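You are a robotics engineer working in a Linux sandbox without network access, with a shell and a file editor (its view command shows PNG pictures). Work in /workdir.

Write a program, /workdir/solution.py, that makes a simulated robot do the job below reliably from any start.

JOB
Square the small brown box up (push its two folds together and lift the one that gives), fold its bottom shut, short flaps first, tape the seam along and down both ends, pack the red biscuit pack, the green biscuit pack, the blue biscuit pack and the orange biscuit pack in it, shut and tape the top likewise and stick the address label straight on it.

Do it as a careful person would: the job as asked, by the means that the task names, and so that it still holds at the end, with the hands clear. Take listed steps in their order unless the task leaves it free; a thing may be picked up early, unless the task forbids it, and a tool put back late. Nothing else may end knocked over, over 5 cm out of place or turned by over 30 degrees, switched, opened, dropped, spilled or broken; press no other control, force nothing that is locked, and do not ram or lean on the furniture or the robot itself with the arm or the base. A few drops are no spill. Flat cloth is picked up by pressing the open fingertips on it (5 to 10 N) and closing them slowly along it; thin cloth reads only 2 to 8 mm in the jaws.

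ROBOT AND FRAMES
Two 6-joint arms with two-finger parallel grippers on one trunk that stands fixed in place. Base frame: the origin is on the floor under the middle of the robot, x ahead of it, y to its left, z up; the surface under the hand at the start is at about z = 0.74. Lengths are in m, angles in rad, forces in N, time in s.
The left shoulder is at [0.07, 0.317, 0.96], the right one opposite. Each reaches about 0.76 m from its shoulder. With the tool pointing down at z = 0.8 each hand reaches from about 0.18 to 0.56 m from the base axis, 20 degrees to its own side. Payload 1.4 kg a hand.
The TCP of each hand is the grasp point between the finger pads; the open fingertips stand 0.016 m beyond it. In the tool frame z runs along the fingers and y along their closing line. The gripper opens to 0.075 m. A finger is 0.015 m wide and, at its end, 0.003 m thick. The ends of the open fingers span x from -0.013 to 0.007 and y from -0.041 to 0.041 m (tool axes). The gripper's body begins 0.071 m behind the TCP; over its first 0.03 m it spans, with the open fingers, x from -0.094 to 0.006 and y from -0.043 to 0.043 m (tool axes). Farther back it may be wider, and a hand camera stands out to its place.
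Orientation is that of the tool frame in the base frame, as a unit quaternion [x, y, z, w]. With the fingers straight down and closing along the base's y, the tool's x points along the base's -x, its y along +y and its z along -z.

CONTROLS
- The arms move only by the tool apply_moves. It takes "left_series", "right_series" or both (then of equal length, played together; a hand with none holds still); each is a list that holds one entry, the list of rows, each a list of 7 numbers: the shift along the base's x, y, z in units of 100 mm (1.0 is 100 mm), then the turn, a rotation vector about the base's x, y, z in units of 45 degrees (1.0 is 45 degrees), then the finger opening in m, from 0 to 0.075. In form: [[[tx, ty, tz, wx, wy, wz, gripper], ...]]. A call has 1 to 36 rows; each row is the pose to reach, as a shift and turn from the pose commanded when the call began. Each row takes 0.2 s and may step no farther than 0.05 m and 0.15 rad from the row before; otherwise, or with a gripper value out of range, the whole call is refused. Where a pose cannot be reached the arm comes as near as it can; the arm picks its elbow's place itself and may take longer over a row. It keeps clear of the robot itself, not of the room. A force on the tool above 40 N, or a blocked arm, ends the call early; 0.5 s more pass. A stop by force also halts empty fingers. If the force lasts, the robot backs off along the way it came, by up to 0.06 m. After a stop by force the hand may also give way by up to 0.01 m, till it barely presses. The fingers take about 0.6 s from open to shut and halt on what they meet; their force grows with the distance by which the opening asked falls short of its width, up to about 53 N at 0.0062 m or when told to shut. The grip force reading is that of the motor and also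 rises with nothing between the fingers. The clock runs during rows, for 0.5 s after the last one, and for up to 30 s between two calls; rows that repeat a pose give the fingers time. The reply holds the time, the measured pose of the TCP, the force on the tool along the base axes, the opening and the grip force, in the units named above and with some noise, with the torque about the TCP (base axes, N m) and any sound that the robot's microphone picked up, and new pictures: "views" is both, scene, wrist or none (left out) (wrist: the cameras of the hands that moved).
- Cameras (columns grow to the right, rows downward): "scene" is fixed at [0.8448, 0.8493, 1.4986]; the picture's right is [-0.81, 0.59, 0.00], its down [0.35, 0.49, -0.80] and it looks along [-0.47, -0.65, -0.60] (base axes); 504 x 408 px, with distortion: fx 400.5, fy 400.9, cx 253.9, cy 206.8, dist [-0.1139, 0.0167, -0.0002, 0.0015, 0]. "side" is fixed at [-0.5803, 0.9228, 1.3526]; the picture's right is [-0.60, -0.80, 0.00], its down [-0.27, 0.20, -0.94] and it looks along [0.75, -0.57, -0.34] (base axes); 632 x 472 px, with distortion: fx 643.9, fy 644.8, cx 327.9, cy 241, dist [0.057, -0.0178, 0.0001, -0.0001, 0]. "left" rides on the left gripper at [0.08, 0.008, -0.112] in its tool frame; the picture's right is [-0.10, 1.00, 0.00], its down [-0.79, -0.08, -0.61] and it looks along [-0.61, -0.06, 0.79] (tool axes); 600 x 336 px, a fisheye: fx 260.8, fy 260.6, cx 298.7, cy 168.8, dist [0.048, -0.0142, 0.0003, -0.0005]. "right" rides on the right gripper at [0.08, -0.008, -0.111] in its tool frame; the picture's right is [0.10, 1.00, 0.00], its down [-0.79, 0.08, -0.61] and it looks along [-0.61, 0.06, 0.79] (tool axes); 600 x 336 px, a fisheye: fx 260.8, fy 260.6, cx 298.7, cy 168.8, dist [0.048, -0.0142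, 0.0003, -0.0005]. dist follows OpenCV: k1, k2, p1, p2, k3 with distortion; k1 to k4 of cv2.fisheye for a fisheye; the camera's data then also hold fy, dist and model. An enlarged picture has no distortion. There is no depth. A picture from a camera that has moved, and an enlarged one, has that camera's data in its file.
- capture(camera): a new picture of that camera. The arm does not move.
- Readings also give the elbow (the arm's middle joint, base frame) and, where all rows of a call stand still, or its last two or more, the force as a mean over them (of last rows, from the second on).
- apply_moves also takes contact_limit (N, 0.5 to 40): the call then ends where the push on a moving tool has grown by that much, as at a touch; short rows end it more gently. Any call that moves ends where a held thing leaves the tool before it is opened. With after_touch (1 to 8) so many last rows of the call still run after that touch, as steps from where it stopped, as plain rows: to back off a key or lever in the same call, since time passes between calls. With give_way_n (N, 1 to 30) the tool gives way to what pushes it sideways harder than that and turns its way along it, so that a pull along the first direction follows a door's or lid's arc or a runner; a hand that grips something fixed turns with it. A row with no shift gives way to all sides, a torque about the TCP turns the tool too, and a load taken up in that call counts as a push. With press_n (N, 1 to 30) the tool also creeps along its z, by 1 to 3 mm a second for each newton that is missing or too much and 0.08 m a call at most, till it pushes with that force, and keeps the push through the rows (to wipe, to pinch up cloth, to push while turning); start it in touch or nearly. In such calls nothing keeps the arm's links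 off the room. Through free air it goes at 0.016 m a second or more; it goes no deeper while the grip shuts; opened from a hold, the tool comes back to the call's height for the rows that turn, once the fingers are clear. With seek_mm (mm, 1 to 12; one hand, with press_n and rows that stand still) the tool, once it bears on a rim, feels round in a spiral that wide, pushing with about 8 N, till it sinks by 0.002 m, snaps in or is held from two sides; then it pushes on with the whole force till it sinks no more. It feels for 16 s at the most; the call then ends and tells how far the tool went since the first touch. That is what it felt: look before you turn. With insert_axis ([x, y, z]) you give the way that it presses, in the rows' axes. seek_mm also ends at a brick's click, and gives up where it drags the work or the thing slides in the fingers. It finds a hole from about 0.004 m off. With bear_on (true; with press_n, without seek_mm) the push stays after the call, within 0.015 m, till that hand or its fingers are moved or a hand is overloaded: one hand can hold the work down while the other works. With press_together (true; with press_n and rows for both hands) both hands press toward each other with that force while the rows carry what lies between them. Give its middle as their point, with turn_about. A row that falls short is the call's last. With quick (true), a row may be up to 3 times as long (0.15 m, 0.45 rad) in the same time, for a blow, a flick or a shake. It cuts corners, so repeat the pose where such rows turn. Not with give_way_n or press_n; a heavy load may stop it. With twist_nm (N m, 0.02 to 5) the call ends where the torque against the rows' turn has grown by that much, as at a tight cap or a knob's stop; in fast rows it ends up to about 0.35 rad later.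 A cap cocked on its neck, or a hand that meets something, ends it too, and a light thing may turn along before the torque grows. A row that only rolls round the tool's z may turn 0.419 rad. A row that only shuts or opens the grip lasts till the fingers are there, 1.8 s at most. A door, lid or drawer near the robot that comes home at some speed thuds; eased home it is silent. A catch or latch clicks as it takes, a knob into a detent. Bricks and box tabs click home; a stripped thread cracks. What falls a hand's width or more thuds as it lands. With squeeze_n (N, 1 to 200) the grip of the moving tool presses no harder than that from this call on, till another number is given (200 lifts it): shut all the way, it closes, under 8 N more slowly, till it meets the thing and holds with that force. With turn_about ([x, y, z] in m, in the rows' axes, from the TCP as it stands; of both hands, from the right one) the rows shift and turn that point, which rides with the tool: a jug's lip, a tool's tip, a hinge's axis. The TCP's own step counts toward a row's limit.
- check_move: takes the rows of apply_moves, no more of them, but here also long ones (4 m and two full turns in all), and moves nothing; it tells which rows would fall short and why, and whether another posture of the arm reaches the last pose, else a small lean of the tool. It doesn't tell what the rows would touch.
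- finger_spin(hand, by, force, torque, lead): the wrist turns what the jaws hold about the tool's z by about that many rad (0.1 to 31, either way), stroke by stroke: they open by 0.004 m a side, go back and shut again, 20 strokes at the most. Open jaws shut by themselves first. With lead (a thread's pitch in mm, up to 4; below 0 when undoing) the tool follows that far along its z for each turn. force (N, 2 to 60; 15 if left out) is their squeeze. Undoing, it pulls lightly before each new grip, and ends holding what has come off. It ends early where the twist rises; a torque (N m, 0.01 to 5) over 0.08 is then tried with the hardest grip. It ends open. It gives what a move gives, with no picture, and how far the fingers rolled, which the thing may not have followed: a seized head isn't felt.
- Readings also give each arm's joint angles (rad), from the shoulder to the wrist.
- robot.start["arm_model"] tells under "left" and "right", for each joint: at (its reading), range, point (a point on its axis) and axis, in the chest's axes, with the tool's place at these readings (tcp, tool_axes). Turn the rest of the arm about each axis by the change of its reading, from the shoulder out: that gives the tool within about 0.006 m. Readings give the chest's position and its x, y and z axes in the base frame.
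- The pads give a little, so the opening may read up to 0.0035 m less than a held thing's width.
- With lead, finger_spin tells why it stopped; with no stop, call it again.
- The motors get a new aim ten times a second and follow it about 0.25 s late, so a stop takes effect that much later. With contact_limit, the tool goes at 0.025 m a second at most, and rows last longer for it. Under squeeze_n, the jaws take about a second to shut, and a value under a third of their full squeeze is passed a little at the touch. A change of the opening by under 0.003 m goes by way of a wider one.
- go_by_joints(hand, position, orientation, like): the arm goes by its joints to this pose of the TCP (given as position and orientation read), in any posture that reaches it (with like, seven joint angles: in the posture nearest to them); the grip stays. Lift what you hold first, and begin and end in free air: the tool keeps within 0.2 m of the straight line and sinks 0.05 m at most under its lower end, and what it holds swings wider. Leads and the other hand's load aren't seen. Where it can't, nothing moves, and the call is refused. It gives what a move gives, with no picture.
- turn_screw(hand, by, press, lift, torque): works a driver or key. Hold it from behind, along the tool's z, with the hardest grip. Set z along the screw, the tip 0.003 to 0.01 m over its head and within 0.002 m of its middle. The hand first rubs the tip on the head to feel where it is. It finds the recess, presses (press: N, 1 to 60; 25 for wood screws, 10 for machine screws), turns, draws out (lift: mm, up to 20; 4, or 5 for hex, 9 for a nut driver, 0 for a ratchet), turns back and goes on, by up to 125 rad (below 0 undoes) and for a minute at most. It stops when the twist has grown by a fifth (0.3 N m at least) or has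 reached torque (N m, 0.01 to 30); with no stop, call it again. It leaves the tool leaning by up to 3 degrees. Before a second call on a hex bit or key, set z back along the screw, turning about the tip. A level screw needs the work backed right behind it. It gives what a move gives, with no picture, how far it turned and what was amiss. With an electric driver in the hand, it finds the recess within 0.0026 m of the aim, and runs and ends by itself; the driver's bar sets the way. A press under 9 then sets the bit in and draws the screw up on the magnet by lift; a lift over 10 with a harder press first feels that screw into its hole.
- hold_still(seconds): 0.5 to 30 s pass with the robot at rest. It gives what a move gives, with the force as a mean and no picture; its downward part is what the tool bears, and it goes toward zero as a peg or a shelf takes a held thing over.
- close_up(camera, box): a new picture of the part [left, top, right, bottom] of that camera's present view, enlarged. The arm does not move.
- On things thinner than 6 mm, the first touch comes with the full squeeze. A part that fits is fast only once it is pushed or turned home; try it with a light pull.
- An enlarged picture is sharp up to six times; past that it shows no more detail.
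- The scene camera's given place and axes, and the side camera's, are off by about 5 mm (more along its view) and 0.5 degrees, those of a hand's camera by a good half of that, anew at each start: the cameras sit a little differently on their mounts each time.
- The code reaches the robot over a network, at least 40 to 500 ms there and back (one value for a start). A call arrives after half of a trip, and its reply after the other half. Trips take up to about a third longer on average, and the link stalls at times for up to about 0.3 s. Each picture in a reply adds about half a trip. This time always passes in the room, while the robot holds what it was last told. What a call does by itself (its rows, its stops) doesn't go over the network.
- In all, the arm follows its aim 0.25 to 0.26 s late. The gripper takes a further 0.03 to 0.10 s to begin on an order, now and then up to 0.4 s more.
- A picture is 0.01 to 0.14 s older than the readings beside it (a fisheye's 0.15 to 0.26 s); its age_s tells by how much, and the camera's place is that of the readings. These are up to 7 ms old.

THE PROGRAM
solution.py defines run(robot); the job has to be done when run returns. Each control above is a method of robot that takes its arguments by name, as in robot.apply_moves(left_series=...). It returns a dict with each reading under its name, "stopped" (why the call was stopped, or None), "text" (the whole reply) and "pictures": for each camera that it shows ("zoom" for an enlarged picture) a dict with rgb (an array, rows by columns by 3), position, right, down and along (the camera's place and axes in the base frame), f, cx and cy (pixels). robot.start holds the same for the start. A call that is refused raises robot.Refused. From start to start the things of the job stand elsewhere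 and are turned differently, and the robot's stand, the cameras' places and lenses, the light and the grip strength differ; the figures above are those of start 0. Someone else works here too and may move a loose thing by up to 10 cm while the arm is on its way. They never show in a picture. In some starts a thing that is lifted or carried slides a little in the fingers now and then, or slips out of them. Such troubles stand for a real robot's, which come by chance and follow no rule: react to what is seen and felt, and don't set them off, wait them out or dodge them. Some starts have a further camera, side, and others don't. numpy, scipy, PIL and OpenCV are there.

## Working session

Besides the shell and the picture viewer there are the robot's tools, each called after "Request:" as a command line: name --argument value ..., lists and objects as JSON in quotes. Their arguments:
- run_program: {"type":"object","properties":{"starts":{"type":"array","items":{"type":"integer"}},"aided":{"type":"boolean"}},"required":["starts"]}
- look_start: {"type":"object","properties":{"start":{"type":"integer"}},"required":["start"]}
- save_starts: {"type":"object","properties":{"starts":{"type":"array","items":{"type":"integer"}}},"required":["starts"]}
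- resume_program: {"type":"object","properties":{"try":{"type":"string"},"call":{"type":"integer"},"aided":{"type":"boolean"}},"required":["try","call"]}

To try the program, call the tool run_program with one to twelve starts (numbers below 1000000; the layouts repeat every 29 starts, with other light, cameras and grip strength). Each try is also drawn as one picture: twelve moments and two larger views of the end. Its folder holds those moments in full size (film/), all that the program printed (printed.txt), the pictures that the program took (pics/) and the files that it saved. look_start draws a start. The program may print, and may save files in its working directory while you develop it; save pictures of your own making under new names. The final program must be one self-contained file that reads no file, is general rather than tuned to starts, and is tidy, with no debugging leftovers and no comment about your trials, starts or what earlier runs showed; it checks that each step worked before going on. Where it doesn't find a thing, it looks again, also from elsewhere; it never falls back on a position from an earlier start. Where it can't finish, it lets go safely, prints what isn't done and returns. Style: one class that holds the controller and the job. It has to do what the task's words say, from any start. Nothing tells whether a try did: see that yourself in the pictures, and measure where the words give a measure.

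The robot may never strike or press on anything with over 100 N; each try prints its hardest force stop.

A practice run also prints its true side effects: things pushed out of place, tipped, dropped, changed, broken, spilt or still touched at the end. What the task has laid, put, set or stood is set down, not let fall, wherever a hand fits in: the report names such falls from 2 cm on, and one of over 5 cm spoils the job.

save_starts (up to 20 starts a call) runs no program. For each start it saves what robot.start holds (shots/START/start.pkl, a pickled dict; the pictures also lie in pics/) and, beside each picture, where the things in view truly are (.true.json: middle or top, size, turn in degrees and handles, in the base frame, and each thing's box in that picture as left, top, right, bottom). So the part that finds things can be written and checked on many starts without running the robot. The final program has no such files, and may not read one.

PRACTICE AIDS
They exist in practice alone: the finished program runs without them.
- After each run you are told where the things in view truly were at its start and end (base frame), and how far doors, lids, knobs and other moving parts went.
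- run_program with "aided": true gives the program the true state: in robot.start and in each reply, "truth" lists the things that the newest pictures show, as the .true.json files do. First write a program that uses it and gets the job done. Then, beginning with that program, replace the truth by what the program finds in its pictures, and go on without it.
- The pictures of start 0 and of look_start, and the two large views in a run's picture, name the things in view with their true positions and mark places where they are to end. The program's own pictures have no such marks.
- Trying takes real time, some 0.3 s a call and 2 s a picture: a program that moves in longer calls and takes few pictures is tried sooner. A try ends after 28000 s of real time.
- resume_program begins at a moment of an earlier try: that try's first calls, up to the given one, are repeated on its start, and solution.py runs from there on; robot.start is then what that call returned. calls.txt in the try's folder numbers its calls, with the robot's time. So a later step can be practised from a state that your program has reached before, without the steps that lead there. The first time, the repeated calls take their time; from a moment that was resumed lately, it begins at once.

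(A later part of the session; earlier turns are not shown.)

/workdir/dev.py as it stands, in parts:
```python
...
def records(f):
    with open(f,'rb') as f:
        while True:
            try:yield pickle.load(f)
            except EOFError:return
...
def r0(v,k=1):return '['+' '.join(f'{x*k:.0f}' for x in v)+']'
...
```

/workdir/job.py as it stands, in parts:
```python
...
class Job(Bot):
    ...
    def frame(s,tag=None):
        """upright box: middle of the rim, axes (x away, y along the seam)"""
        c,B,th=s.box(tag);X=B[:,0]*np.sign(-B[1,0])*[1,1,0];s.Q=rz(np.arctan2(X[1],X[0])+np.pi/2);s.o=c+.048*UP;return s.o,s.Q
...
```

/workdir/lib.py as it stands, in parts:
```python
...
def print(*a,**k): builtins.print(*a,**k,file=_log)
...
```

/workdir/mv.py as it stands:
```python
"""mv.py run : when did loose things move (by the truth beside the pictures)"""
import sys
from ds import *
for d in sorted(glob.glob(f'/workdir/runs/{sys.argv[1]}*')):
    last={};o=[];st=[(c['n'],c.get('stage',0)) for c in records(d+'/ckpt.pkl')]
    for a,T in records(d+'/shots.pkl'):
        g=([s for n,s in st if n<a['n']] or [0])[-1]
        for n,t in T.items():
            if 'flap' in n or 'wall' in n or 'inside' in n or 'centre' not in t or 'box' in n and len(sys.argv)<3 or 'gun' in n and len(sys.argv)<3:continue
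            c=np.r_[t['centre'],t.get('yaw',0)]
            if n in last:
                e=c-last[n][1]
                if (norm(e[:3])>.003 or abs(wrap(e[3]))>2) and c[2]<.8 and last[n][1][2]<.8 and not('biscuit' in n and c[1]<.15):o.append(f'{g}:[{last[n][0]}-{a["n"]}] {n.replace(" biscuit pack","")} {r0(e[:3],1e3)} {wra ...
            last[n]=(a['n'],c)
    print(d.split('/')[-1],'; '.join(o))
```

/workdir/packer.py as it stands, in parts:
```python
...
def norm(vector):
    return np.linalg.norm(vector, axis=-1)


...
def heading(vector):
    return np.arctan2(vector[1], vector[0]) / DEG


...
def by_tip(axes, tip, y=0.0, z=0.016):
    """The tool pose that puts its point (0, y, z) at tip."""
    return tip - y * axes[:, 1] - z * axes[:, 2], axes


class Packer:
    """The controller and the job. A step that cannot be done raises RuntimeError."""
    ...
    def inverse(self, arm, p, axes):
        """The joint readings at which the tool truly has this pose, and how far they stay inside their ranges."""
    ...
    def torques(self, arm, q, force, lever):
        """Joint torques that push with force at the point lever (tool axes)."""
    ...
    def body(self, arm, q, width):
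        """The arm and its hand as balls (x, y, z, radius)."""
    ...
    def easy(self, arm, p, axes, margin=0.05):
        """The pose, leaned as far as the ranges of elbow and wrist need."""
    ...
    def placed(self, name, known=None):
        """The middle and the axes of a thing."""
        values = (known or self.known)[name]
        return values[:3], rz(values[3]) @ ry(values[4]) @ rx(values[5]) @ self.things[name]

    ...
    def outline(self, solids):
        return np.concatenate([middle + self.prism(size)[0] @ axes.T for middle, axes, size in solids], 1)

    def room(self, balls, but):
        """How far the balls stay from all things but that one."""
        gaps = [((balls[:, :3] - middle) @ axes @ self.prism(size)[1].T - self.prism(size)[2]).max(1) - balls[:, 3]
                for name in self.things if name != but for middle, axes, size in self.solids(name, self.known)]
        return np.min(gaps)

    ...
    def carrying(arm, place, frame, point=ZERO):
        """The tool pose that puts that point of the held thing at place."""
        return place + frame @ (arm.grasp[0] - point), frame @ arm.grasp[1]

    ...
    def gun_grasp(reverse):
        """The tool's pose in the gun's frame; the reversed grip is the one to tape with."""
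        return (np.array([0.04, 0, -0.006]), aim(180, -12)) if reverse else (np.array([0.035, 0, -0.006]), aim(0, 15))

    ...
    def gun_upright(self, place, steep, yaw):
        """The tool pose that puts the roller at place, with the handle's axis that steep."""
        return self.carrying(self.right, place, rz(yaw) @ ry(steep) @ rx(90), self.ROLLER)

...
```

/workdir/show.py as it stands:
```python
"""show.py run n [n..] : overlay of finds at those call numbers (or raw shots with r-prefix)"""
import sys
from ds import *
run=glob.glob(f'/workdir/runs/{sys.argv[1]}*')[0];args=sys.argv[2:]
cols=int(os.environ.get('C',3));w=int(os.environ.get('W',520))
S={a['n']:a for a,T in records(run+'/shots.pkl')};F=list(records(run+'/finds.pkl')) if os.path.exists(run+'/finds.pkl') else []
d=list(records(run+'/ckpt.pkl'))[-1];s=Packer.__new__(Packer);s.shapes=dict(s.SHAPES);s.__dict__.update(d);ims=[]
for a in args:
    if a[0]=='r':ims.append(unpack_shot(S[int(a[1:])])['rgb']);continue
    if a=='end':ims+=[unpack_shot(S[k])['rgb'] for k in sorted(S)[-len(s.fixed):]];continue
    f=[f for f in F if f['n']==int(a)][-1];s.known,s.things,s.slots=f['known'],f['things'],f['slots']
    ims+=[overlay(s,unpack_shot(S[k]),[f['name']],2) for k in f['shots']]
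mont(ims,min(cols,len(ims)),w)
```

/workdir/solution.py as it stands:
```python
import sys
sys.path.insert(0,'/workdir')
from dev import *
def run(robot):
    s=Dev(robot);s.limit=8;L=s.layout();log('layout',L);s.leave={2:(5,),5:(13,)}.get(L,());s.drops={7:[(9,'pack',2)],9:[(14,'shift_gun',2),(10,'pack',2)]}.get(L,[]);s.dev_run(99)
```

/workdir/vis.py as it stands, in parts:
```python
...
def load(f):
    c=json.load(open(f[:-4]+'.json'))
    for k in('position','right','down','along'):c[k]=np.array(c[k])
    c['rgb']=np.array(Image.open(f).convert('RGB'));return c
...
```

View /workdir/pics/a.png

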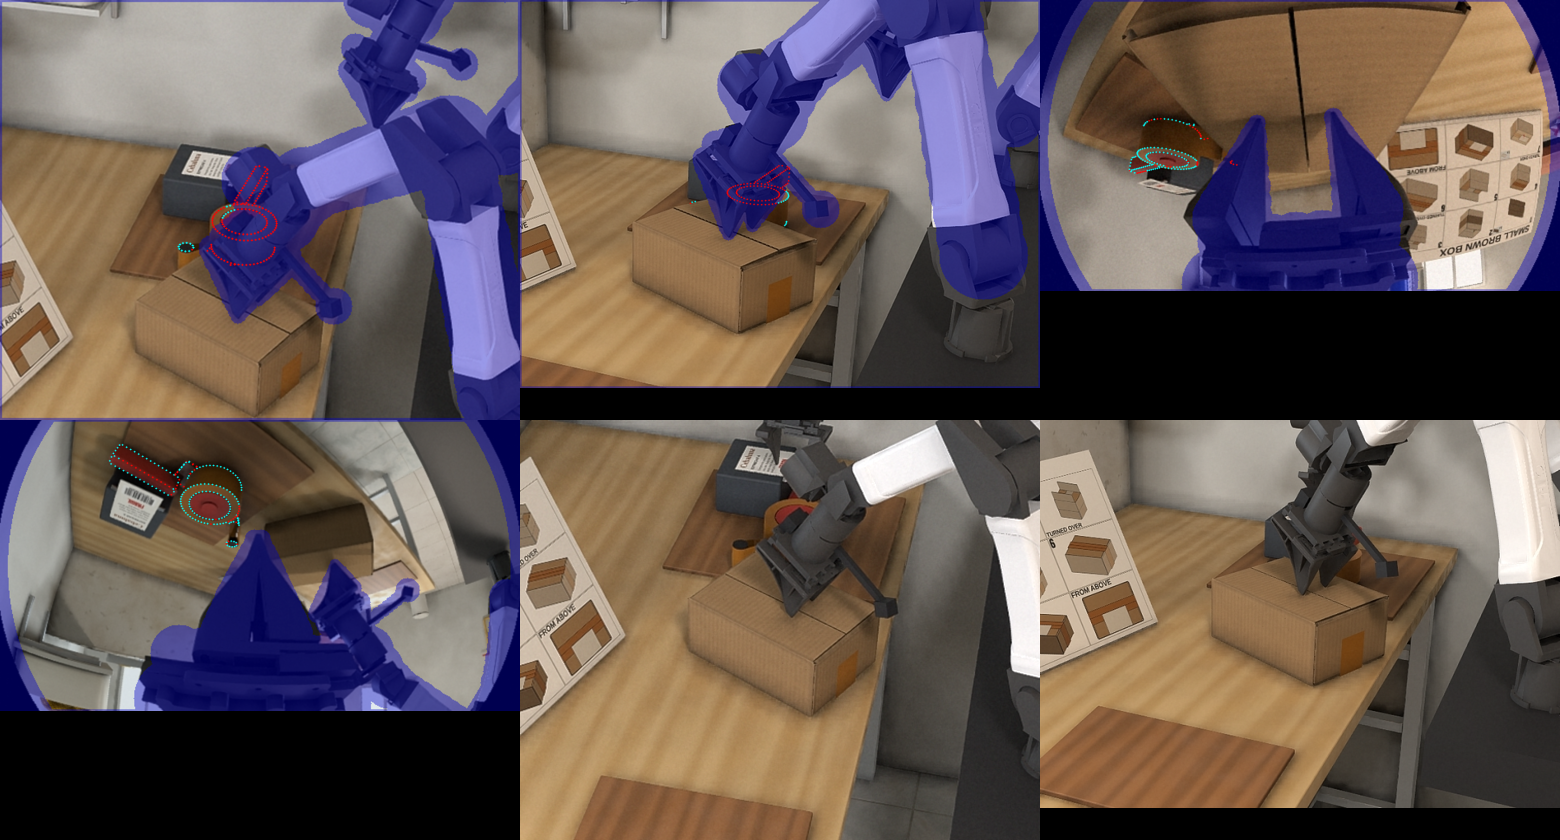

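```bash
cd /workdir && d=runs/071_start15; sed -n '/== 1 /,/== 2/p' $d/log.txt | cut -c1-150 | head -40; python3 show.py 071_start15 83 r$(grep -o "^  \[[0-9]*\] find box s " $d/log.txt | tr -dc '0-9\n' | head -1) ; python3 mv.py 071_start16 2>&1 | tail -5
```

```text
== 1 square the box up call 53 t=146
  [58] find box slr 0.86 1s at [492 267 746] ypr [85 -0 0] rack -87 up [-0 -0 -0 0] | err [4 -8 0] yaw -0.5 th 2 Bb=0 Bt=0 Fb=0 Ft=0 Lb=0 Lt=0 Rb=-0 R
  [67] find box slr 0.00 (best 0.55) 4s at [369 140 746] ypr [35 0 0] rack -88 up [0 0 0 0] | err [-81 -33 -0] yaw -47.6 th 2 Bb=0 Bt=0 Fb=0 Ft=0 Lb=0
  [72] find box lrss 0.00 (best 0.48) 4s at [369 140 746] ypr [35 0 0] rack -88 up [0 0 0 0] | err [-81 -33 -0] yaw -47.6 th 2 Bb=0 Bt=0 Fb=0 Ft=0 Lb=
  [83] find box sslr 0.00 (best 0.51) 6s at [369 140 746] ypr [35 0 0] rack -88 up [0 0 0 0] | err [-81 -33 -0] yaw -47.7 th 2 Bt=0 Fb=0 Ft=0 Lb=0 Lt=
RETRY [83] cannot find the box square:886 slide:873 come_to:106 come_to:697
  [95] find box sslr 0.00 (best 0.52) 7s at [369 140 746] ypr [35 0 0] rack -88 up [0 0 0 0] | err [-81 -33 -0] yaw -47.7 th 2 Bt=0 Fb=0 Ft=0 Lb=0 Lt=
  [95] find box sslr 0.00 (best 0.38) 6s at [369 140 817] ypr [35 0 0] rack -12 up [0 0 0 0] | err [-81 -33 70] yaw -47.7 th 2 Bt=0 Fb=0 Ft=0 Lb=0 Lt=
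RETRY [95] cannot find the box has_become:800 review:795
  [107] find box sslr 0.00 (best 0.51) 7s at [369 140 746] ypr [35 0 0] rack -88 up [0 0 0 0] | err [-81 -33 -0] yaw -47.7 th 2 Bt=0 Fb=0 Ft=0 Lb=0 Lt
  [107] find box sslr 0.00 (best 0.40) 7s at [369 140 817] ypr [35 0 0] rack -12 up [0 0 0 0] | err [-81 -33 70] yaw -47.7 th 2 Bt=0 Fb=0 Ft=0 Lb=0 Lt
RETRY [107] cannot find the box has_become:800 review:795
  [119] find box sslr 0.76 8s at [451 164 746] ypr [82 0 0] rack -88 up [-0 -0 -0 -0] | err [1 -9 -1] yaw -0.5 th 2 Bt=0 Fb=0 Ft=0 Lb=0 Lt=0
  [119] find box sslr 0.00 (best 0.41) 7s at [369 140 817] ypr [35 0 0] rack -12 up [0 0 0 0] | err [-81 -33 70] yaw -47.7 th 2 Bt=0 Fb=0 Ft=0 Lb=0 Lt
  [124] find box slr 0.88 1s at [451 165 746] ypr [82 0 0] rack -87 up [-0 -0 -0 -0] | err [1 -9 -0] yaw -0.5 th 2 Bb=0 Bt=0 Fb=0 Ft=0 Lb=0 Lt=0 Rb=-0
  [133] find box slr 0.91 1s at [371 131 746] ypr [37 0 0] rack -88 up [0 -0 -0 0] | err [1 -9 -0] yaw -0.5 th 2 Bb=0 Bt=0 Fb=0 Ft=-0 Lb=0 Lt=0 Rt=-0
  [142] find box slr 0.87 1s at [376 78 746] ypr [-8 -0 0] rack -88 up [0 -0 0 0] | err [1 -7 -0] yaw -0.4 th 2 Bb=0 Bt=0 Fb=0 Ft=0 Lb=0 Lt=0 Rt=-0
  [151] find box slr 0.90 1s at [370 85 746] ypr [0 -0 0] rack -88 up [0 0 0 0] | err [-0 -7 -0] yaw -0.3 th 2 Bb=0 Bt=0 Fb=0 Ft=0 Lb=0 Lt=0 Rt=0
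  [161] find box slr 0.86 1s at [370 99 765] ypr [2 0 -2] rack -89 up [0 0 0 -0] | err [-1 -6 5] yaw -0.3 th 2 Bb=0 Bt=0 Fb=0 Ft=0 Lb=0 Lt=0 Rb=0 Rt=0
  [166] find box slr 0.80 1s at [370 102 767] ypr [2 0 1] rack -79 up [-0 0 0 -0] | err [-1 -4 7] yaw -0.4 th 12 Bb=0 Bt=0 Lb=0 Lt=0 Rb=0 Rt=0
  [177] find box slr 0.83 1s at [368 105 818] ypr [1 0 0] rack -5 up [-1 -0 0 -0] | err [-0 -5 -0] yaw -0.8 th 85 Bb=0 Bt=0 Lb=0 Lt=1 Rb=0 Rt=0
== 2 stand it on end call 177 t=410
071_start16 1:[67-74] red [8 1 0] 6°; 1:[67-74] green [11 -7 0] 6°; 1:[67-74] blue [20 5 0] 5°; 1:[67-74] orange [23 -2 0] 5°; 8:[52-307] pack board [15 0 0] 5°
```

View /workdir/pics/a.png

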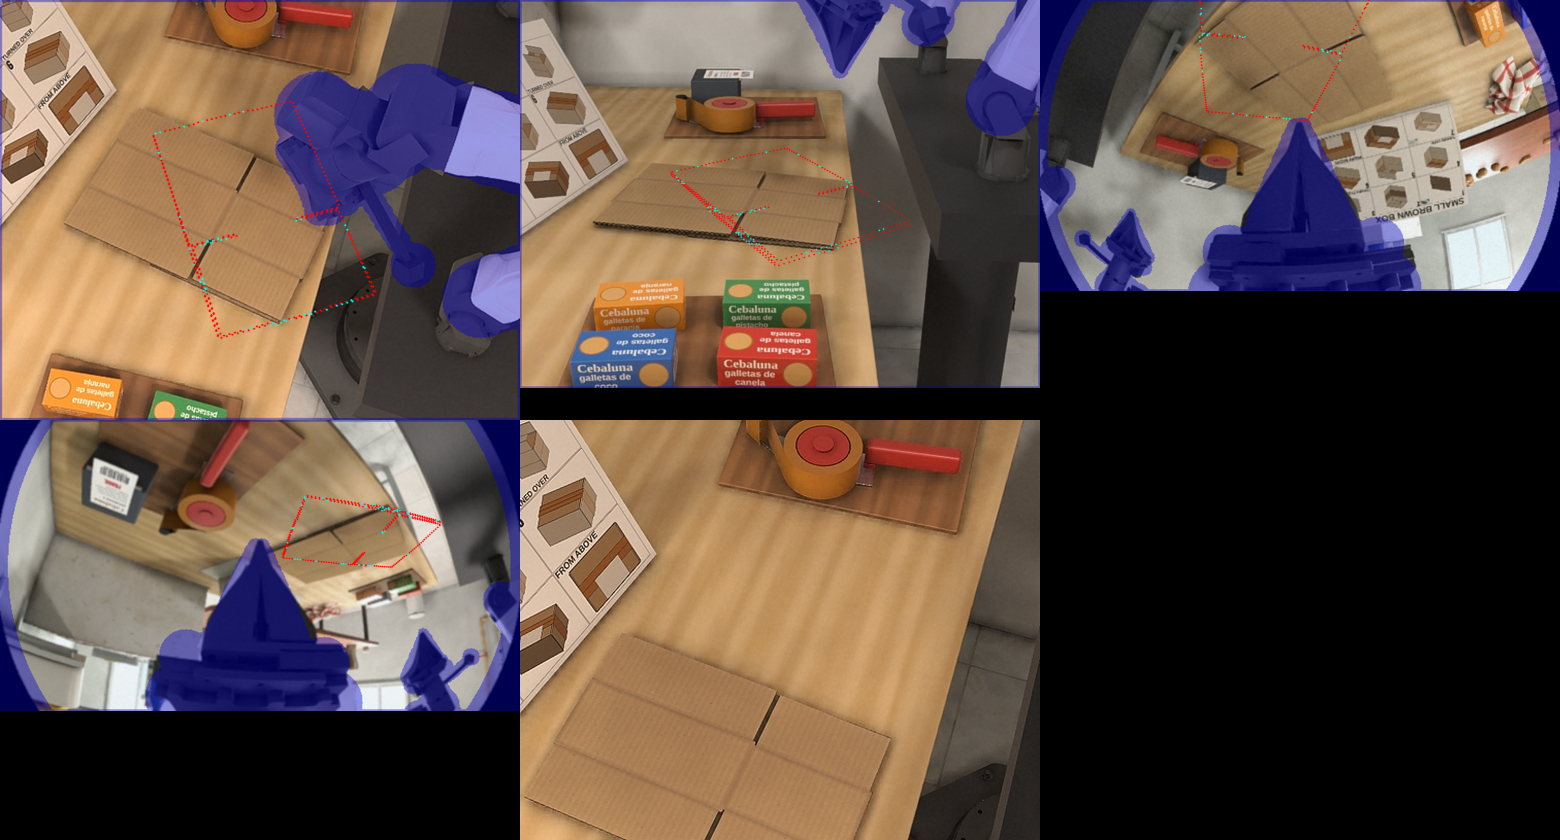

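```bash
cd /workdir && grep "\[\(5[4-9]\|6[0-3]\|12[5-9]\)\]" runs/071_start15/moves.txt | cut -c1-170; echo; grep "\[\(6[3-9]\|7[0-9]\|8[0-9]\|9[0-9]\)\]" runs/071_start16/moves.txt | cut -c1-170 | head -18; sed -n '/== 1 /,/== 2/p' runs/071_start16/log.txt | cut -c1-100; grep "board" runs/071_start16/log.txt | cut -c1-100; python3 show.py 071_start16 $(sed -n '/== 1 /,/== 2/p' runs/071_start16/log.txt | grep -o "^  \[[0-9]*\] find" | tr -dc '0-9\n' | sed -n '2p;3p')
```

```text
[54] come_to:695 L [461 379 853] e[-0 -0 1] 0° w0 F[-8 -3 -1] R [463 149 852] e[1 -3 0] 17° w0 F[-5 -6 -1] m-0.09
[59] drag:862 L [448 351 802] e[-5 0 -5] 1° w0 F[6 4 -2] R [450 114 770] e[-80 -70 -37] 14° w0 F[-1 0 2] m-0.09
[60] drag:863 L [450 351 770] e[-2 0 11] 1° w0 F[0 2 8] R [453 119 757] e[-78 -65 -2] 16° w0 F[-4 -5 11] m-0.09
[61] drag:864 L [401 222 770] e[-7 -2 10] 1° w0 F[3 3 2] R [333 51 759] e[3 -6 -0] 1° w0 F[7 2 2]
[62] drag:865 L [412 221 819] e[4 -3 1] 1° w0 F[0 -0 -2] R [334 59 818] e[4 2 1] 1° w0 F[-1 -0 -2]
[63] come_to:695 L [338 253 850] e[-1 -2 -1] 1° w0 F[5 -0 0] R [339 29 852] e[0 2 1] 1° w0 F[-6 -4 0]
[125] drag:862 L [409 249 803] e[-3 1 -4] 1° w0 F[8 1 -2] R [491 82 819] e[1 1 11] 20° w0 F[5 4 1] m-0.09
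[126] drag:863 L [406 250 769] e[-6 2 9] 1° w0 F[-2 2 10] R [490 82 770] e[1 1 11] 18° w0 F[-2 -2 5] m-0.09
[127] drag:864 L [401 222 769] e[-4 -2 10] 2° w0 F[-7 4 6] R [331 57 770] e[3 1 11] 1° w0 F[6 0 5]
[128] drag:865 L [411 223 819] e[5 -1 1] 1° w0 F[-0 -1 -1] R [330 61 819] e[2 4 2] 1° w0 F[-1 -0 -2]
[129] come_to:695 L [337 253 851] e[-0 -2 -1] 0° w0 F[6 -1 -0] R [336 25 852] e[-1 -1 1] 0° w0 F[-6 -5 -1]

[63] come_to:695 L [322 71 848] e[-1 1 -3] 1° w0 F[5 -4 -0] R [323 -158 851] e[1 1 -0] 1° w0 F[-7 -1 -0]
[68] drag:862 L [319 48 804] e[-4 4 -4] 1° w0 F[1 0 3] R [379 -131 808] e[-1 0 0] 1° w0 F[-6 -2 -0]
[69] drag:863 L [320 47 767] e[-4 3 7] 1° w0 F[-1 3 13] R [377 -132 770] e[-4 -1 11] 1° w0 F[2 -1 11]
[70] drag:864 L [387 63 769] e[7 3 9] 1° w0 F[-9 5 5] R [332 -115 770] e[9 0 11] 2° w0 F[7 -3 8]
[71] drag:865 L [386 62 818] e[5 2 0] 1° w0 F[-0 1 -2] R [328 -112 820] e[4 3 2] 1° w0 F[-2 -0 -2]
[72] come_to:695 L [323 89 850] e[1 3 -2] 1° w0 F[5 -2 0] R [324 -141 851] e[2 1 -0] 1° w0 F[-1 1 -3]
[77] square:892 L [357 179 803] e[2 2 -2] 1° w0 F[-1 -0 2] R [362 -221 819] e[-1 0 1] 0° w15 F[-8 0 0]
[78] square:893 L [352 179 756] e[-3 1 9] 1° w0 F[-1 4 11] R [360 -221 762] e[-3 0 10] 1° w15 F[-1 -2 11]
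[79] square:895 R [364 -202 763] e[2 -11 11] 1° w15 F[-5 -7 12]
[80] square:899 L [352 177 757] e[0 -2 1] 1° w0 F[4 9 11] R [365 -195 764] e[1 7 1] 1° w15 F[-4 -8 5]
[81] square:901 R [364 -195 789] e[0 7 0] 1° w16 F[0 -6 -3]
[82] square:903 L [351 176 757] e[-1 -3 1] 2° w0 F[4 15 11] R [363 -193 790] e[-1 9 2] 2° w16 F[-1 -12 -3]
[87] square:903 L [352 175 757] e[0 -3 1] 2° w0 F[0 19 11] R [362 -192 791] e[-2 10 3] 2° w16 F[-1 -15 -3]
[92] square:915 L [352 179 756] e[-0 1 0] 2° w0 F[2 6 6] R [360 -54 915] e[-2 -3 6] 1° w15 F[-5 -8 7]
[93] square:919 L [351 179 763] e[-1 3 -1] 2° w0 F[-0 8 -4]
[94] square:920 L [357 119 764] e[4 2 -1] 1° w0 F[-5 7 2] R [360 -110 914] e[-3 -0 5] 1° w15 F[6 -2 5]
[95] square:922 L [349 287 927] e[-0 0 0] 0° w0 F[-7 -2 -2]
[96] square:925 R [362 28 869] e[2 5 30] 6° w14 F[1 -7 14]
== 1 square the box up call 53 t=103
  [58] find box slr 0.90 1s at [491 35 746] ypr [85 -0 0] rack -87 up [-0 -0 -1 -0] | err [4 -1 0] y
  [67] find box slr 0.90 1s at [352 -44 746] ypr [36 0 0] rack -88 up [0 -0 -0 0] | err [5 -2 -0] ya
  [76] find box slr 0.92 1s at [359 -28 746] ypr [1 0 0] rack -88 up [0 -0 0 0] | err [4 -1 -0] yaw 
  [86] find box slr 0.88 1s at [358 -11 763] ypr [2 0 -2] rack -88 up [0 0 -0 -0] | err [5 1 3] yaw 
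  [91] find box slr 0.83 1s at [359 -9 765] ypr [2 0 2] rack -78 up [0 0 -0 0] | err [5 2 4] yaw -0.
  [102] find box slr 0.88 1s at [363 -3 818] ypr [1 0 0] rack -6 up [-1 0 0 -0] | err [3 -1 -0] yaw 
== 2 stand it on end call 102 t=178
  [4] find tape board s 0.91 0s at [453 -409 744] ypr [2 0 0] | err [5.4 -2.2 0.0] yaw -0.2 tilt 0
  [17] find pack board s 0.89 0s at [492 328 744] ypr [19 -0 0]
```

View /workdir/pics/a.png

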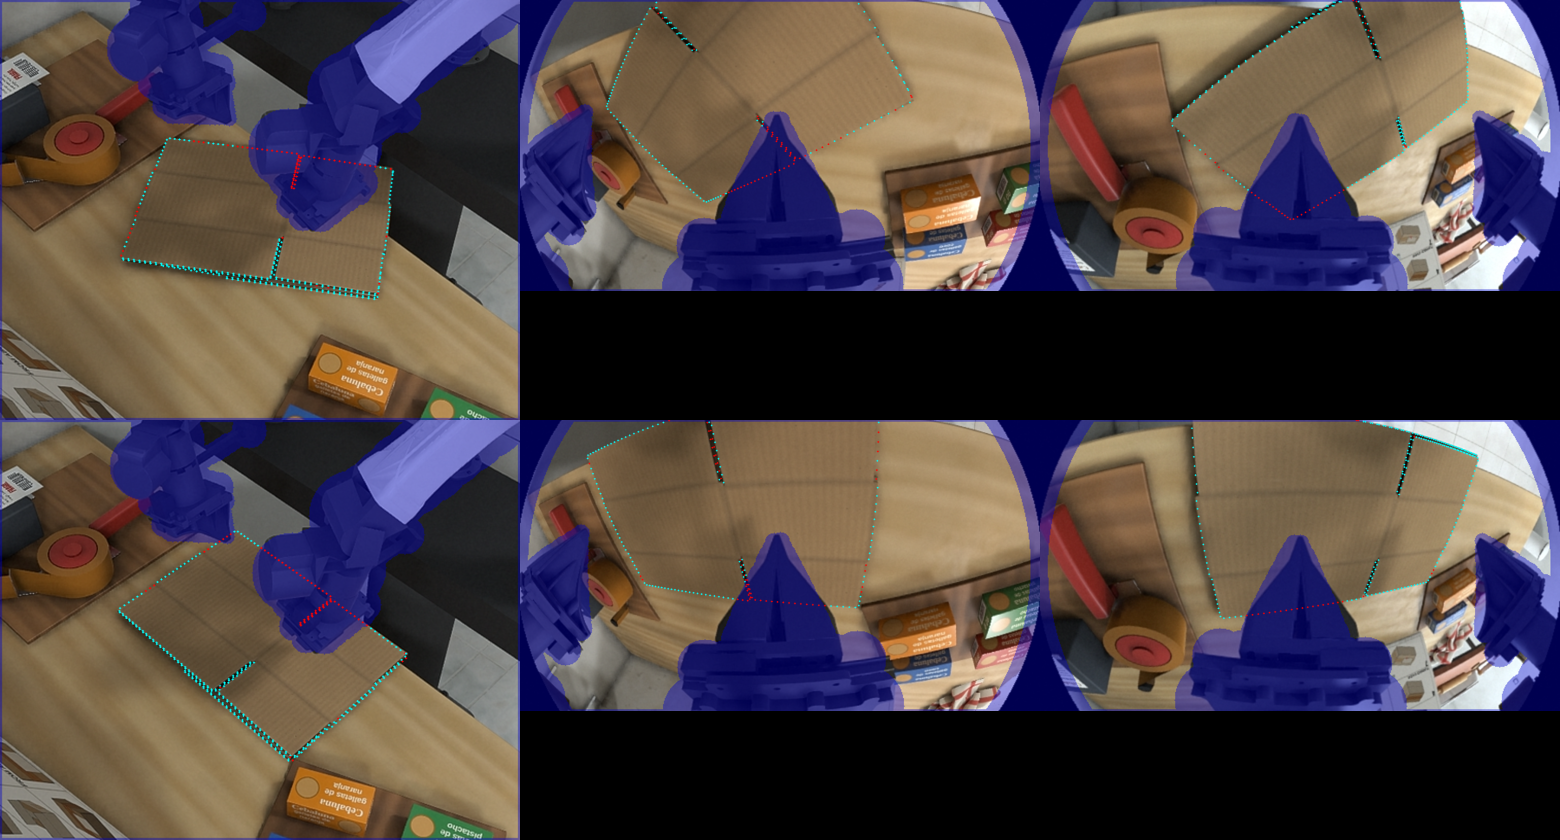

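```bash
cd /workdir && cat > clr.py <<'E'
from ds import *
run=glob.glob('/workdir/runs/071_start60')[0]
d=[d for d in records(run+'/ckpt.pkl') if d['n']<=245][-1]
s=Packer.__new__(Packer);s.shapes=dict(s.SHAPES);s.__dict__.update(d);L,R=s.left,s.right
R.lever=R.grasp[1].T@(s.ROLLER-R.grasp[0])
def cq(arm,p,axes,force):
    q=s.inverse(arm,*s.easy(arm,p,axes,0.02))[0]
    t=s.torques(arm,q,force,arm.lever)
    if arm.load:t+=s.torques(arm,q,arm.load[0]*UP,arm.load[1])
    return q,q+t/s.STIFFNESS
def gap(a,b):
    D=norm(a[:,None,:3]-b[None,:,:3])-a[:,3:]-b[:,3]
    i,j=np.unravel_index(D.argmin(),D.shape);return D.min(),i-len(a),j-len(b)
def gun_balls(place,steep):
    F=rz(heading(-s.frame[:,1]))@ry(steep)@rx(90)
    pts=s.outline([(np.array(p[0]),np.eye(3),p[1]) for p in s.SHAPES['gun']])[0]
    return np.c_[place+(pts-s.ROLLER)@F.T,np.zeros(len(pts))]
def stroke(x,y,yaw,z=0.912,lean=40,ax=(-90,17),at=(0.058,0),verbose=False):
    s.rim=np.array([x,y,z]);s.frame=rz(yaw);away,seam=s.frame[:,0],s.frame[:,1]
    p,axes=by_tip(s.frame@ry(lean)@aim(*ax),s.rim+at[0]*away+at[1]*seam+0.002*UP)
    ql,qlc=cq(L,p,axes,-14*UP);ml=s.inverse(L,p,axes)[1]
    out=[];mr=9
    for t,h,steep,f in [(.04,.016,85,(0,-8)),(.07,.016,80,(0,-6.5)),(.1,.016,75,(0,-6.5)),(.13,.016,64,(0,-6.5)),(.145,.016,58,(0,-6.5)),(.16,.016,53,(0,-6.5)),(.19,.016,42,(0,-6.5)),(.218,.016,37,(0,-6.5)),(.25,.02,37,(0,0)),(.24,-.038,37,(-6,0)),(.24,-.04,63,(-5,0)),(.28,-.038,63,(0,0))]:
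        place=s.rim+s.frame@[0,t-.1135,h];p,axes=s.gun_upright(place,steep,heading(-seam))
        q,qc=cq(R,p,axes,f[0]*seam+f[1]*UP);mr=min(mr,s.inverse(R,p,axes)[1])
        c=gap(s.body(L,qlc,0),s.body(R,qc,.022));a=gap(s.body(L,ql,0),s.body(R,q,.022));g=gap(s.body(L,ql,0),gun_balls(place,steep))
        out.append((c[0],a[0],g[0]))
        if verbose:print(t,steep,r0([c[0],a[0],g[0]],1e3),c[1:],g[1])
    return np.min(out,0),ml,mr
if __name__=='__main__':
    stroke(.412,.075,54,verbose=True)
    for z in(.912,.838):
      for x,y in((.44,-.05),(.44,.02),(.44,.06),(.41,.02),(.41,.07),(.47,.02)):
        print(z,x,y,' '.join(f'{yaw}:{r0(o[0],1e3)}{o[1]:.2f},{o[2]:.2f}' for yaw in(52,56,60,64,68,72) for o in [stroke(x,y,yaw,z)]))
E
python3 clr.py
```

```text
0.04 85 [135 118 62] (np.int64(-170), np.int64(-91)) -99
0.07 80 [118 113 43] (np.int64(-9), np.int64(-91)) -101
0.1 75 [99 95 30] (np.int64(-11), np.int64(-42)) -151
0.13 64 [69 68 28] (np.int64(-16), np.int64(-35)) -151
0.145 58 [52 52 33] (np.int64(-18), np.int64(-32)) -150
0.16 53 [39 39 21] (np.int64(-19), np.int64(-36)) -18
0.19 42 [8 9 1] (np.int64(-22), np.int64(-38)) -21
0.218 37 [-12 -10 -12] (np.int64(-23), np.int64(-40)) -22
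0.25 37 [-15 -24 -18] (np.int64(-22), np.int64(-91)) -23
0.24 37 [-11 -21 -26] (np.int64(-24), np.int64(-35)) -25
0.24 63 [33 21 9] (np.int64(-19), np.int64(-37)) -20
0.28 63 [-7 -0 -3] (np.int64(-21), np.int64(-91)) -21
0.912 0.44 -0.05 52:[36 37 28]-0.08,0.81 56:[55 57 28]0.12,0.71 60:[74 79 28]0.39,0.61 64:[92 102 28]0.54,0.52 68:[111 109 28]0.66,0.43 72:[115 111 28]0.77,0.35
0.912 0.44 0.02 52:[9 -2 -8]-0.06,0.80 56:[24 17 13]0.20,0.86 60:[35 39 28]0.35,0.88 64:[53 61 28]0.48,0.79 68:[72 83 28]0.59,0.68 72:[93 105 28]0.70,0.59
0.912 0.44 0.06 52:[-12 -24 -30]-0.05,0.80 56:[5 -7 -14]0.14,0.85 60:[14 13 4]0.29,0.92 64:[29 33 25]0.41,0.89 68:[47 54 28]0.52,0.83 72:[66 76 28]0.63,0.74
0.912 0.41 0.02 52:[7 4 -5]0.23,0.73 56:[21 23 15]0.36,0.79 60:[39 44 28]0.48,0.84 64:[58 66 28]0.59,0.78 68:[78 88 28]0.69,0.68 72:[98 108 28]0.78,0.59
0.912 0.41 0.07 52:[-18 -30 -31]0.16,0.73 56:[-8 -10 -18]0.28,0.79 60:[8 9 1]0.39,0.84 64:[26 29 22]0.49,0.91 68:[44 49 28]0.59,0.87 72:[62 70 28]0.69,0.78
0.912 0.47 0.02 52:[-2 -6 -14]-0.10,0.87 56:[18 14 10]-0.08,0.91 60:[34 33 28]0.11,0.87 64:[52 53 28]0.32,0.80 68:[68 77 28]0.47,0.70 72:[87 99 28]0.59,0.61
0.838 0.44 -0.05 52:[33 42 28]0.22,0.56 56:[56 68 28]0.51,0.51 60:[79 93 28]0.67,0.46 64:[100 107 28]0.79,0.39 68:[112 109 28]0.91,0.29 72:[117 111 28]0.94,0.20
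0.838 0.44 0.02 52:[-4 -1 -11]0.33,0.70 56:[16 22 7]0.47,0.64 60:[38 45 28]0.61,0.58 64:[59 69 28]0.73,0.52 68:[80 92 28]0.84,0.48 72:[100 107 28]0.89,0.43
0.838 0.44 0.06 52:[-29 -29 -37]0.28,0.79 56:[-9 -8 -17]0.42,0.72 60:[10 16 0]0.54,0.66 64:[31 39 22]0.66,0.60 68:[52 61 28]0.77,0.54 72:[72 83 28]0.86,0.49
0.838 0.41 0.02 52:[2 5 -9]0.49,0.71 56:[23 28 12]0.61,0.65 60:[44 51 28]0.73,0.59 64:[64 73 28]0.83,0.54 68:[84 95 28]0.87,0.49 72:[103 108 28]0.89,0.44
0.838 0.41 0.07 52:[-30 -33 -37]0.42,0.73 56:[-13 -11 -20]0.53,0.76 60:[7 11 -1]0.64,0.69 64:[27 33 20]0.74,0.63 68:[47 54 28]0.84,0.57 72:[66 75 28]0.86,0.52
0.838 0.47 0.02 52:[-6 -6 -19]-0.08,0.69 56:[9 15 3]0.23,0.63 60:[29 40 25]0.44,0.57 64:[51 64 28]0.59,0.52 68:[73 88 28]0.72,0.47 72:[94 107 28]0.84,0.43
```

```bash
cd /workdir && cat > t_room.py <<'E'
from ds import *
for run in sorted(glob.glob('/workdir/runs/071_*')+glob.glob('/workdir/runs/069_*')):
    C=list(records(run+'/ckpt.pkl'));o=[]
    for st in (3,5,13,14):
        D=[d for d in C if d.get('stage',0)==st]
        if not D:continue
        d=D[0] if st in(3,14) else D[min(1,len(D)-1)]
        s=Packer.__new__(Packer);s.shapes=dict(s.SHAPES);s.__dict__.update(d)
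        for rev in ((0,1) if st in(3,14) else (1,)):
            q,m=s.inverse(s.right,*s.carrying(SimpleNamespace(grasp=s.gun_grasp(rev)),*s.placed('gun')))
            T=s.things;s.things={k:v for k,v in T.items() if k in('feeder','box','gun')}
            o.append(f'{st}{"r"*rev}:{s.room(s.body(s.right,q,.055),"gun")*1e3:.0f}/{m:.2f}');s.things=T
    print(run[-11:],r0(s.known['tape board'][:2],1e3),*o)
E
python3 t_room.py; grep "square:903" runs/071_start62/moves.txt | cut -c1-140;  for d in runs/069* runs/071*; do grep -A1 "== 2" $d/log.txt | grep -o "at \[[0-9 -]*\]" | tr '\n' ' '; done
```

```text
069_start29 [439 -364] 3:35/0.83 3r:51/-0.87 5r:30/0.79 13r:37/0.76 14:19/0.47 14r:38/0.76
069_start30 [453 -407] 3:35/0.85 3r:52/-0.84 5r:25/0.71 13r:28/0.70 14:8/0.49 14r:28/0.71
069_start31 [517 -310] 3:35/1.08 3r:51/-0.88 5r:29/0.74 13r:29/0.71 14:27/0.46 14r:27/0.72
069_start32 [457 -351] 3:34/0.88 3r:50/-1.04 5r:26/0.70 13r:28/0.72
069_start33 [490 -267] 3:36/1.15 3r:52/-0.87 5r:34/0.68 13r:34/0.66 14:29/0.56 14r:34/0.65
069_start34 [503 -354] 3:34/1.13 3r:50/-1.04 5r:26/0.68 13r:27/0.72 14:20/0.48 14r:31/0.70
069_start35 [477 -302] 3:34/1.00 3r:51/-1.09 5r:33/0.76 13r:36/0.75 14:31/0.44 14r:40/0.77
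069_start36 [435 -309] 3:36/0.86 3r:53/-1.04 5r:30/0.79 13r:34/0.77 14:22/0.47 14r:33/0.77
069_start37 [471 -362] 3:31/1.05 3r:48/-0.95 5r:37/0.73 13r:37/0.70 14:23/0.49 14r:39/0.71
069_start38 [514 -451] 3:35/1.16 3r:52/-0.61 5r:30/0.76 13r:30/0.76 14:7/0.37 14r:29/0.75
069_start39 [455 -362] 3:35/0.97 3r:52/-1.00 5r:30/0.68 13r:31/0.64 14:16/0.56 14r:33/0.65
069_start40 [519 -454] 3:34/1.08 3r:51/-0.58 5r:35/0.70 13r:36/0.69 14:11/0.46 14r:37/0.70
071_start12 [518 -396] 3:32/1.12 3r:48/-0.86 5r:27/0.70 13r:33/0.68 14:16/0.46 14r:28/0.70
071_start13 [518 -396]
071_start14 [521 -405] 3:33/1.05 3r:50/-0.99 5r:20/0.72 13r:23/0.73 14:11/0.43 14r:21/0.73
071_start15 [467 -315] 3:36/0.96 3r:52/-1.11 5r:34/0.70 13r:36/0.69 14:25/0.55 14r:37/0.66
071_start16 [453 -409] 3:35/0.95 3r:52/-0.75 5r:30/0.72 13r:37/0.71 14:8/0.49 14r:31/0.70
071_start17 [561 -412] 3:36/1.05 3r:52/-0.88 5r:21/0.70 13r:23/0.73 14:11/0.36 14r:23/0.71
071_start18 [469 -261] 3:35/1.04 3r:52/-0.86 5r:32/0.70 13r:36/0.66
071_start60 [510 -304] 3:34/1.09 3r:50/-0.88 5r:26/0.75
071_start62 [495 -262] 3:35/1.14 3r:52/-0.86 5r:25/0.66 13r:34/0.65
071_start63 [503 -357] 3:34/1.14 3r:51/-1.06 5r:31/0.71 13r:27/0.73 14:13/0.50 14r:24/0.68
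071_start65 [458 -295] 3:34/0.85 3r:51/-1.05 5r:33/0.84
071_start67 [510 -458] 3:35/1.16 3r:52/-0.59 5r:31/0.75 13r:28/0.73 14:7/0.41 14r:30/0.75
[64] square:903 L [394 324 757] e[-1 -4 1] 1° w0 F[0 15 10] R [392 -40 790] e[3 9 3] 1° w16 F[-0 -12 -4]
[69] square:903 L [395 329 758] e[0 0 0] 0° w0 F[-0 2 2] R [389 -42 790] e[0 0 0] 0° w15 F[0 -1 -0]
[101] square:903 L [398 328 757] e[-0 -3 1] 2° w0 F[3 15 10] R [395 -36 789] e[4 11 3] 1° w16 F[-2 -13 -3]
[106] square:903 L [398 332 757] e[0 0 0] 0° w0 F[0 1 1] R [394 -40 788] e[0 0 0] 0° w15 F[1 -1 0]
[138] square:903 L [397 323 758] e[-1 -4 2] 2° w0 F[2 16 11] R [393 -42 788] e[4 12 2] 2° w16 F[1 -10 -4]
[143] square:903 L [397 323 758] e[-1 -4 2] 2° w0 F[-1 20 11] R [393 -41 788] e[4 13 2] 2° w16 F[3 -12 -3]
at [330 53 818] at [359 11 818] at [411 108 818] at [356 61 818] at [383 130 819] at [405 50 818] at [376 115 818] at [336 104 818] at [384 63 818] at [414 -20 818] at [359 50 818] at [416 -19 818] at [413 30 817] at [326 8 818] at [429 24 818] at [367 104 818] at [362 -3 818] at [461 9 818] at [365 151 818] at [406 109 818] at [396 128 818] at [401 55 818] at [359 109 818] at [415 -32 818] 
```

```bash
cd /workdir && ls && wc -l src/*.py && cat build.sh full.sh res.sh ed.py
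```

```text
__pycache__
body.py
build.sh
cal0.pkl
cal0.py
cal2.pkl
clr.py
design.pkl
dev.py
ds.py
ed.py
err.pkl
full.sh
hand.py
jfit.py
job.py
kin.py
l.sh
lay.py
lib.py
mock.py
mont.py
mv.py
old
packer.py
packopt.py
pics
reach.py
reach2.py
refit.py
res.sh
runs
shots
show.py
sm.py
solution.py
src
st.py
start0
stroke045.py
t_cal.py
t_cal2.py
t_design.py
t_err.py
t_find.py
t_fing.py
t_gun.py
t_reg.py
t_reg2.py
t_room.py
tr.py
v.sh
vis.py
  329 src/10_base.py
   55 src/20_vision.py
   85 src/25_shapes.py
  130 src/30_fit.py
  154 src/35_find.py
   98 src/40_start.py
  166 src/50_box.py
  152 src/60_flaps.py
  203 src/70_tape.py
  214 src/80_pack.py
   77 src/90_run.py
 1663 total
#!/bin/bash
cd /workdir; cat src/*.py > packer.py; python3 -m pyflakes packer.py 2>/dev/null; python3 -c "import packer"
#!/bin/bash
cat > /workdir/solution.py <<F
import sys
sys.path.insert(0,'/workdir')
from dev import *
def run(robot):
    s=Dev(robot);${2:-pass};s.dev_run(${1:-99})
F
#!/bin/bash
# res.sh run call [until] [extra python]
cat > /workdir/solution.py <<E
import sys
sys.path.insert(0,'/workdir')
from dev import *
def run(robot):
    s=Dev(robot,('$1',$2));${4:-pass};s.dev_run(${3:-99})
E
import glob
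def rep(a,b,n=1):
    hits=[f for f in sorted(glob.glob('/workdir/src/*.py')) if a in open(f).read()]
    c=sum(open(f).read().count(a) for f in hits)
    assert c==n,(c,a[:70])
    for f in hits:
        s=open(f).read();open(f,'w').write(s.replace(a,b))
def fn(name,new):
    """replace a whole method"""
    import re
    for f in sorted(glob.glob('/workdir/src/*.py')):
        s=open(f).read();m=re.search(r'^    def '+name+r'\(.*?(?=^    (?:def |@|# -----)|^\S|\Z)',s,re.S|re.M)
        if m:
            open(f,'w').write(s[:m.start()]+(new.strip('\n')+'\n\n' if new.strip() else '')+s[m.end():]);return
    raise KeyError(name)
```

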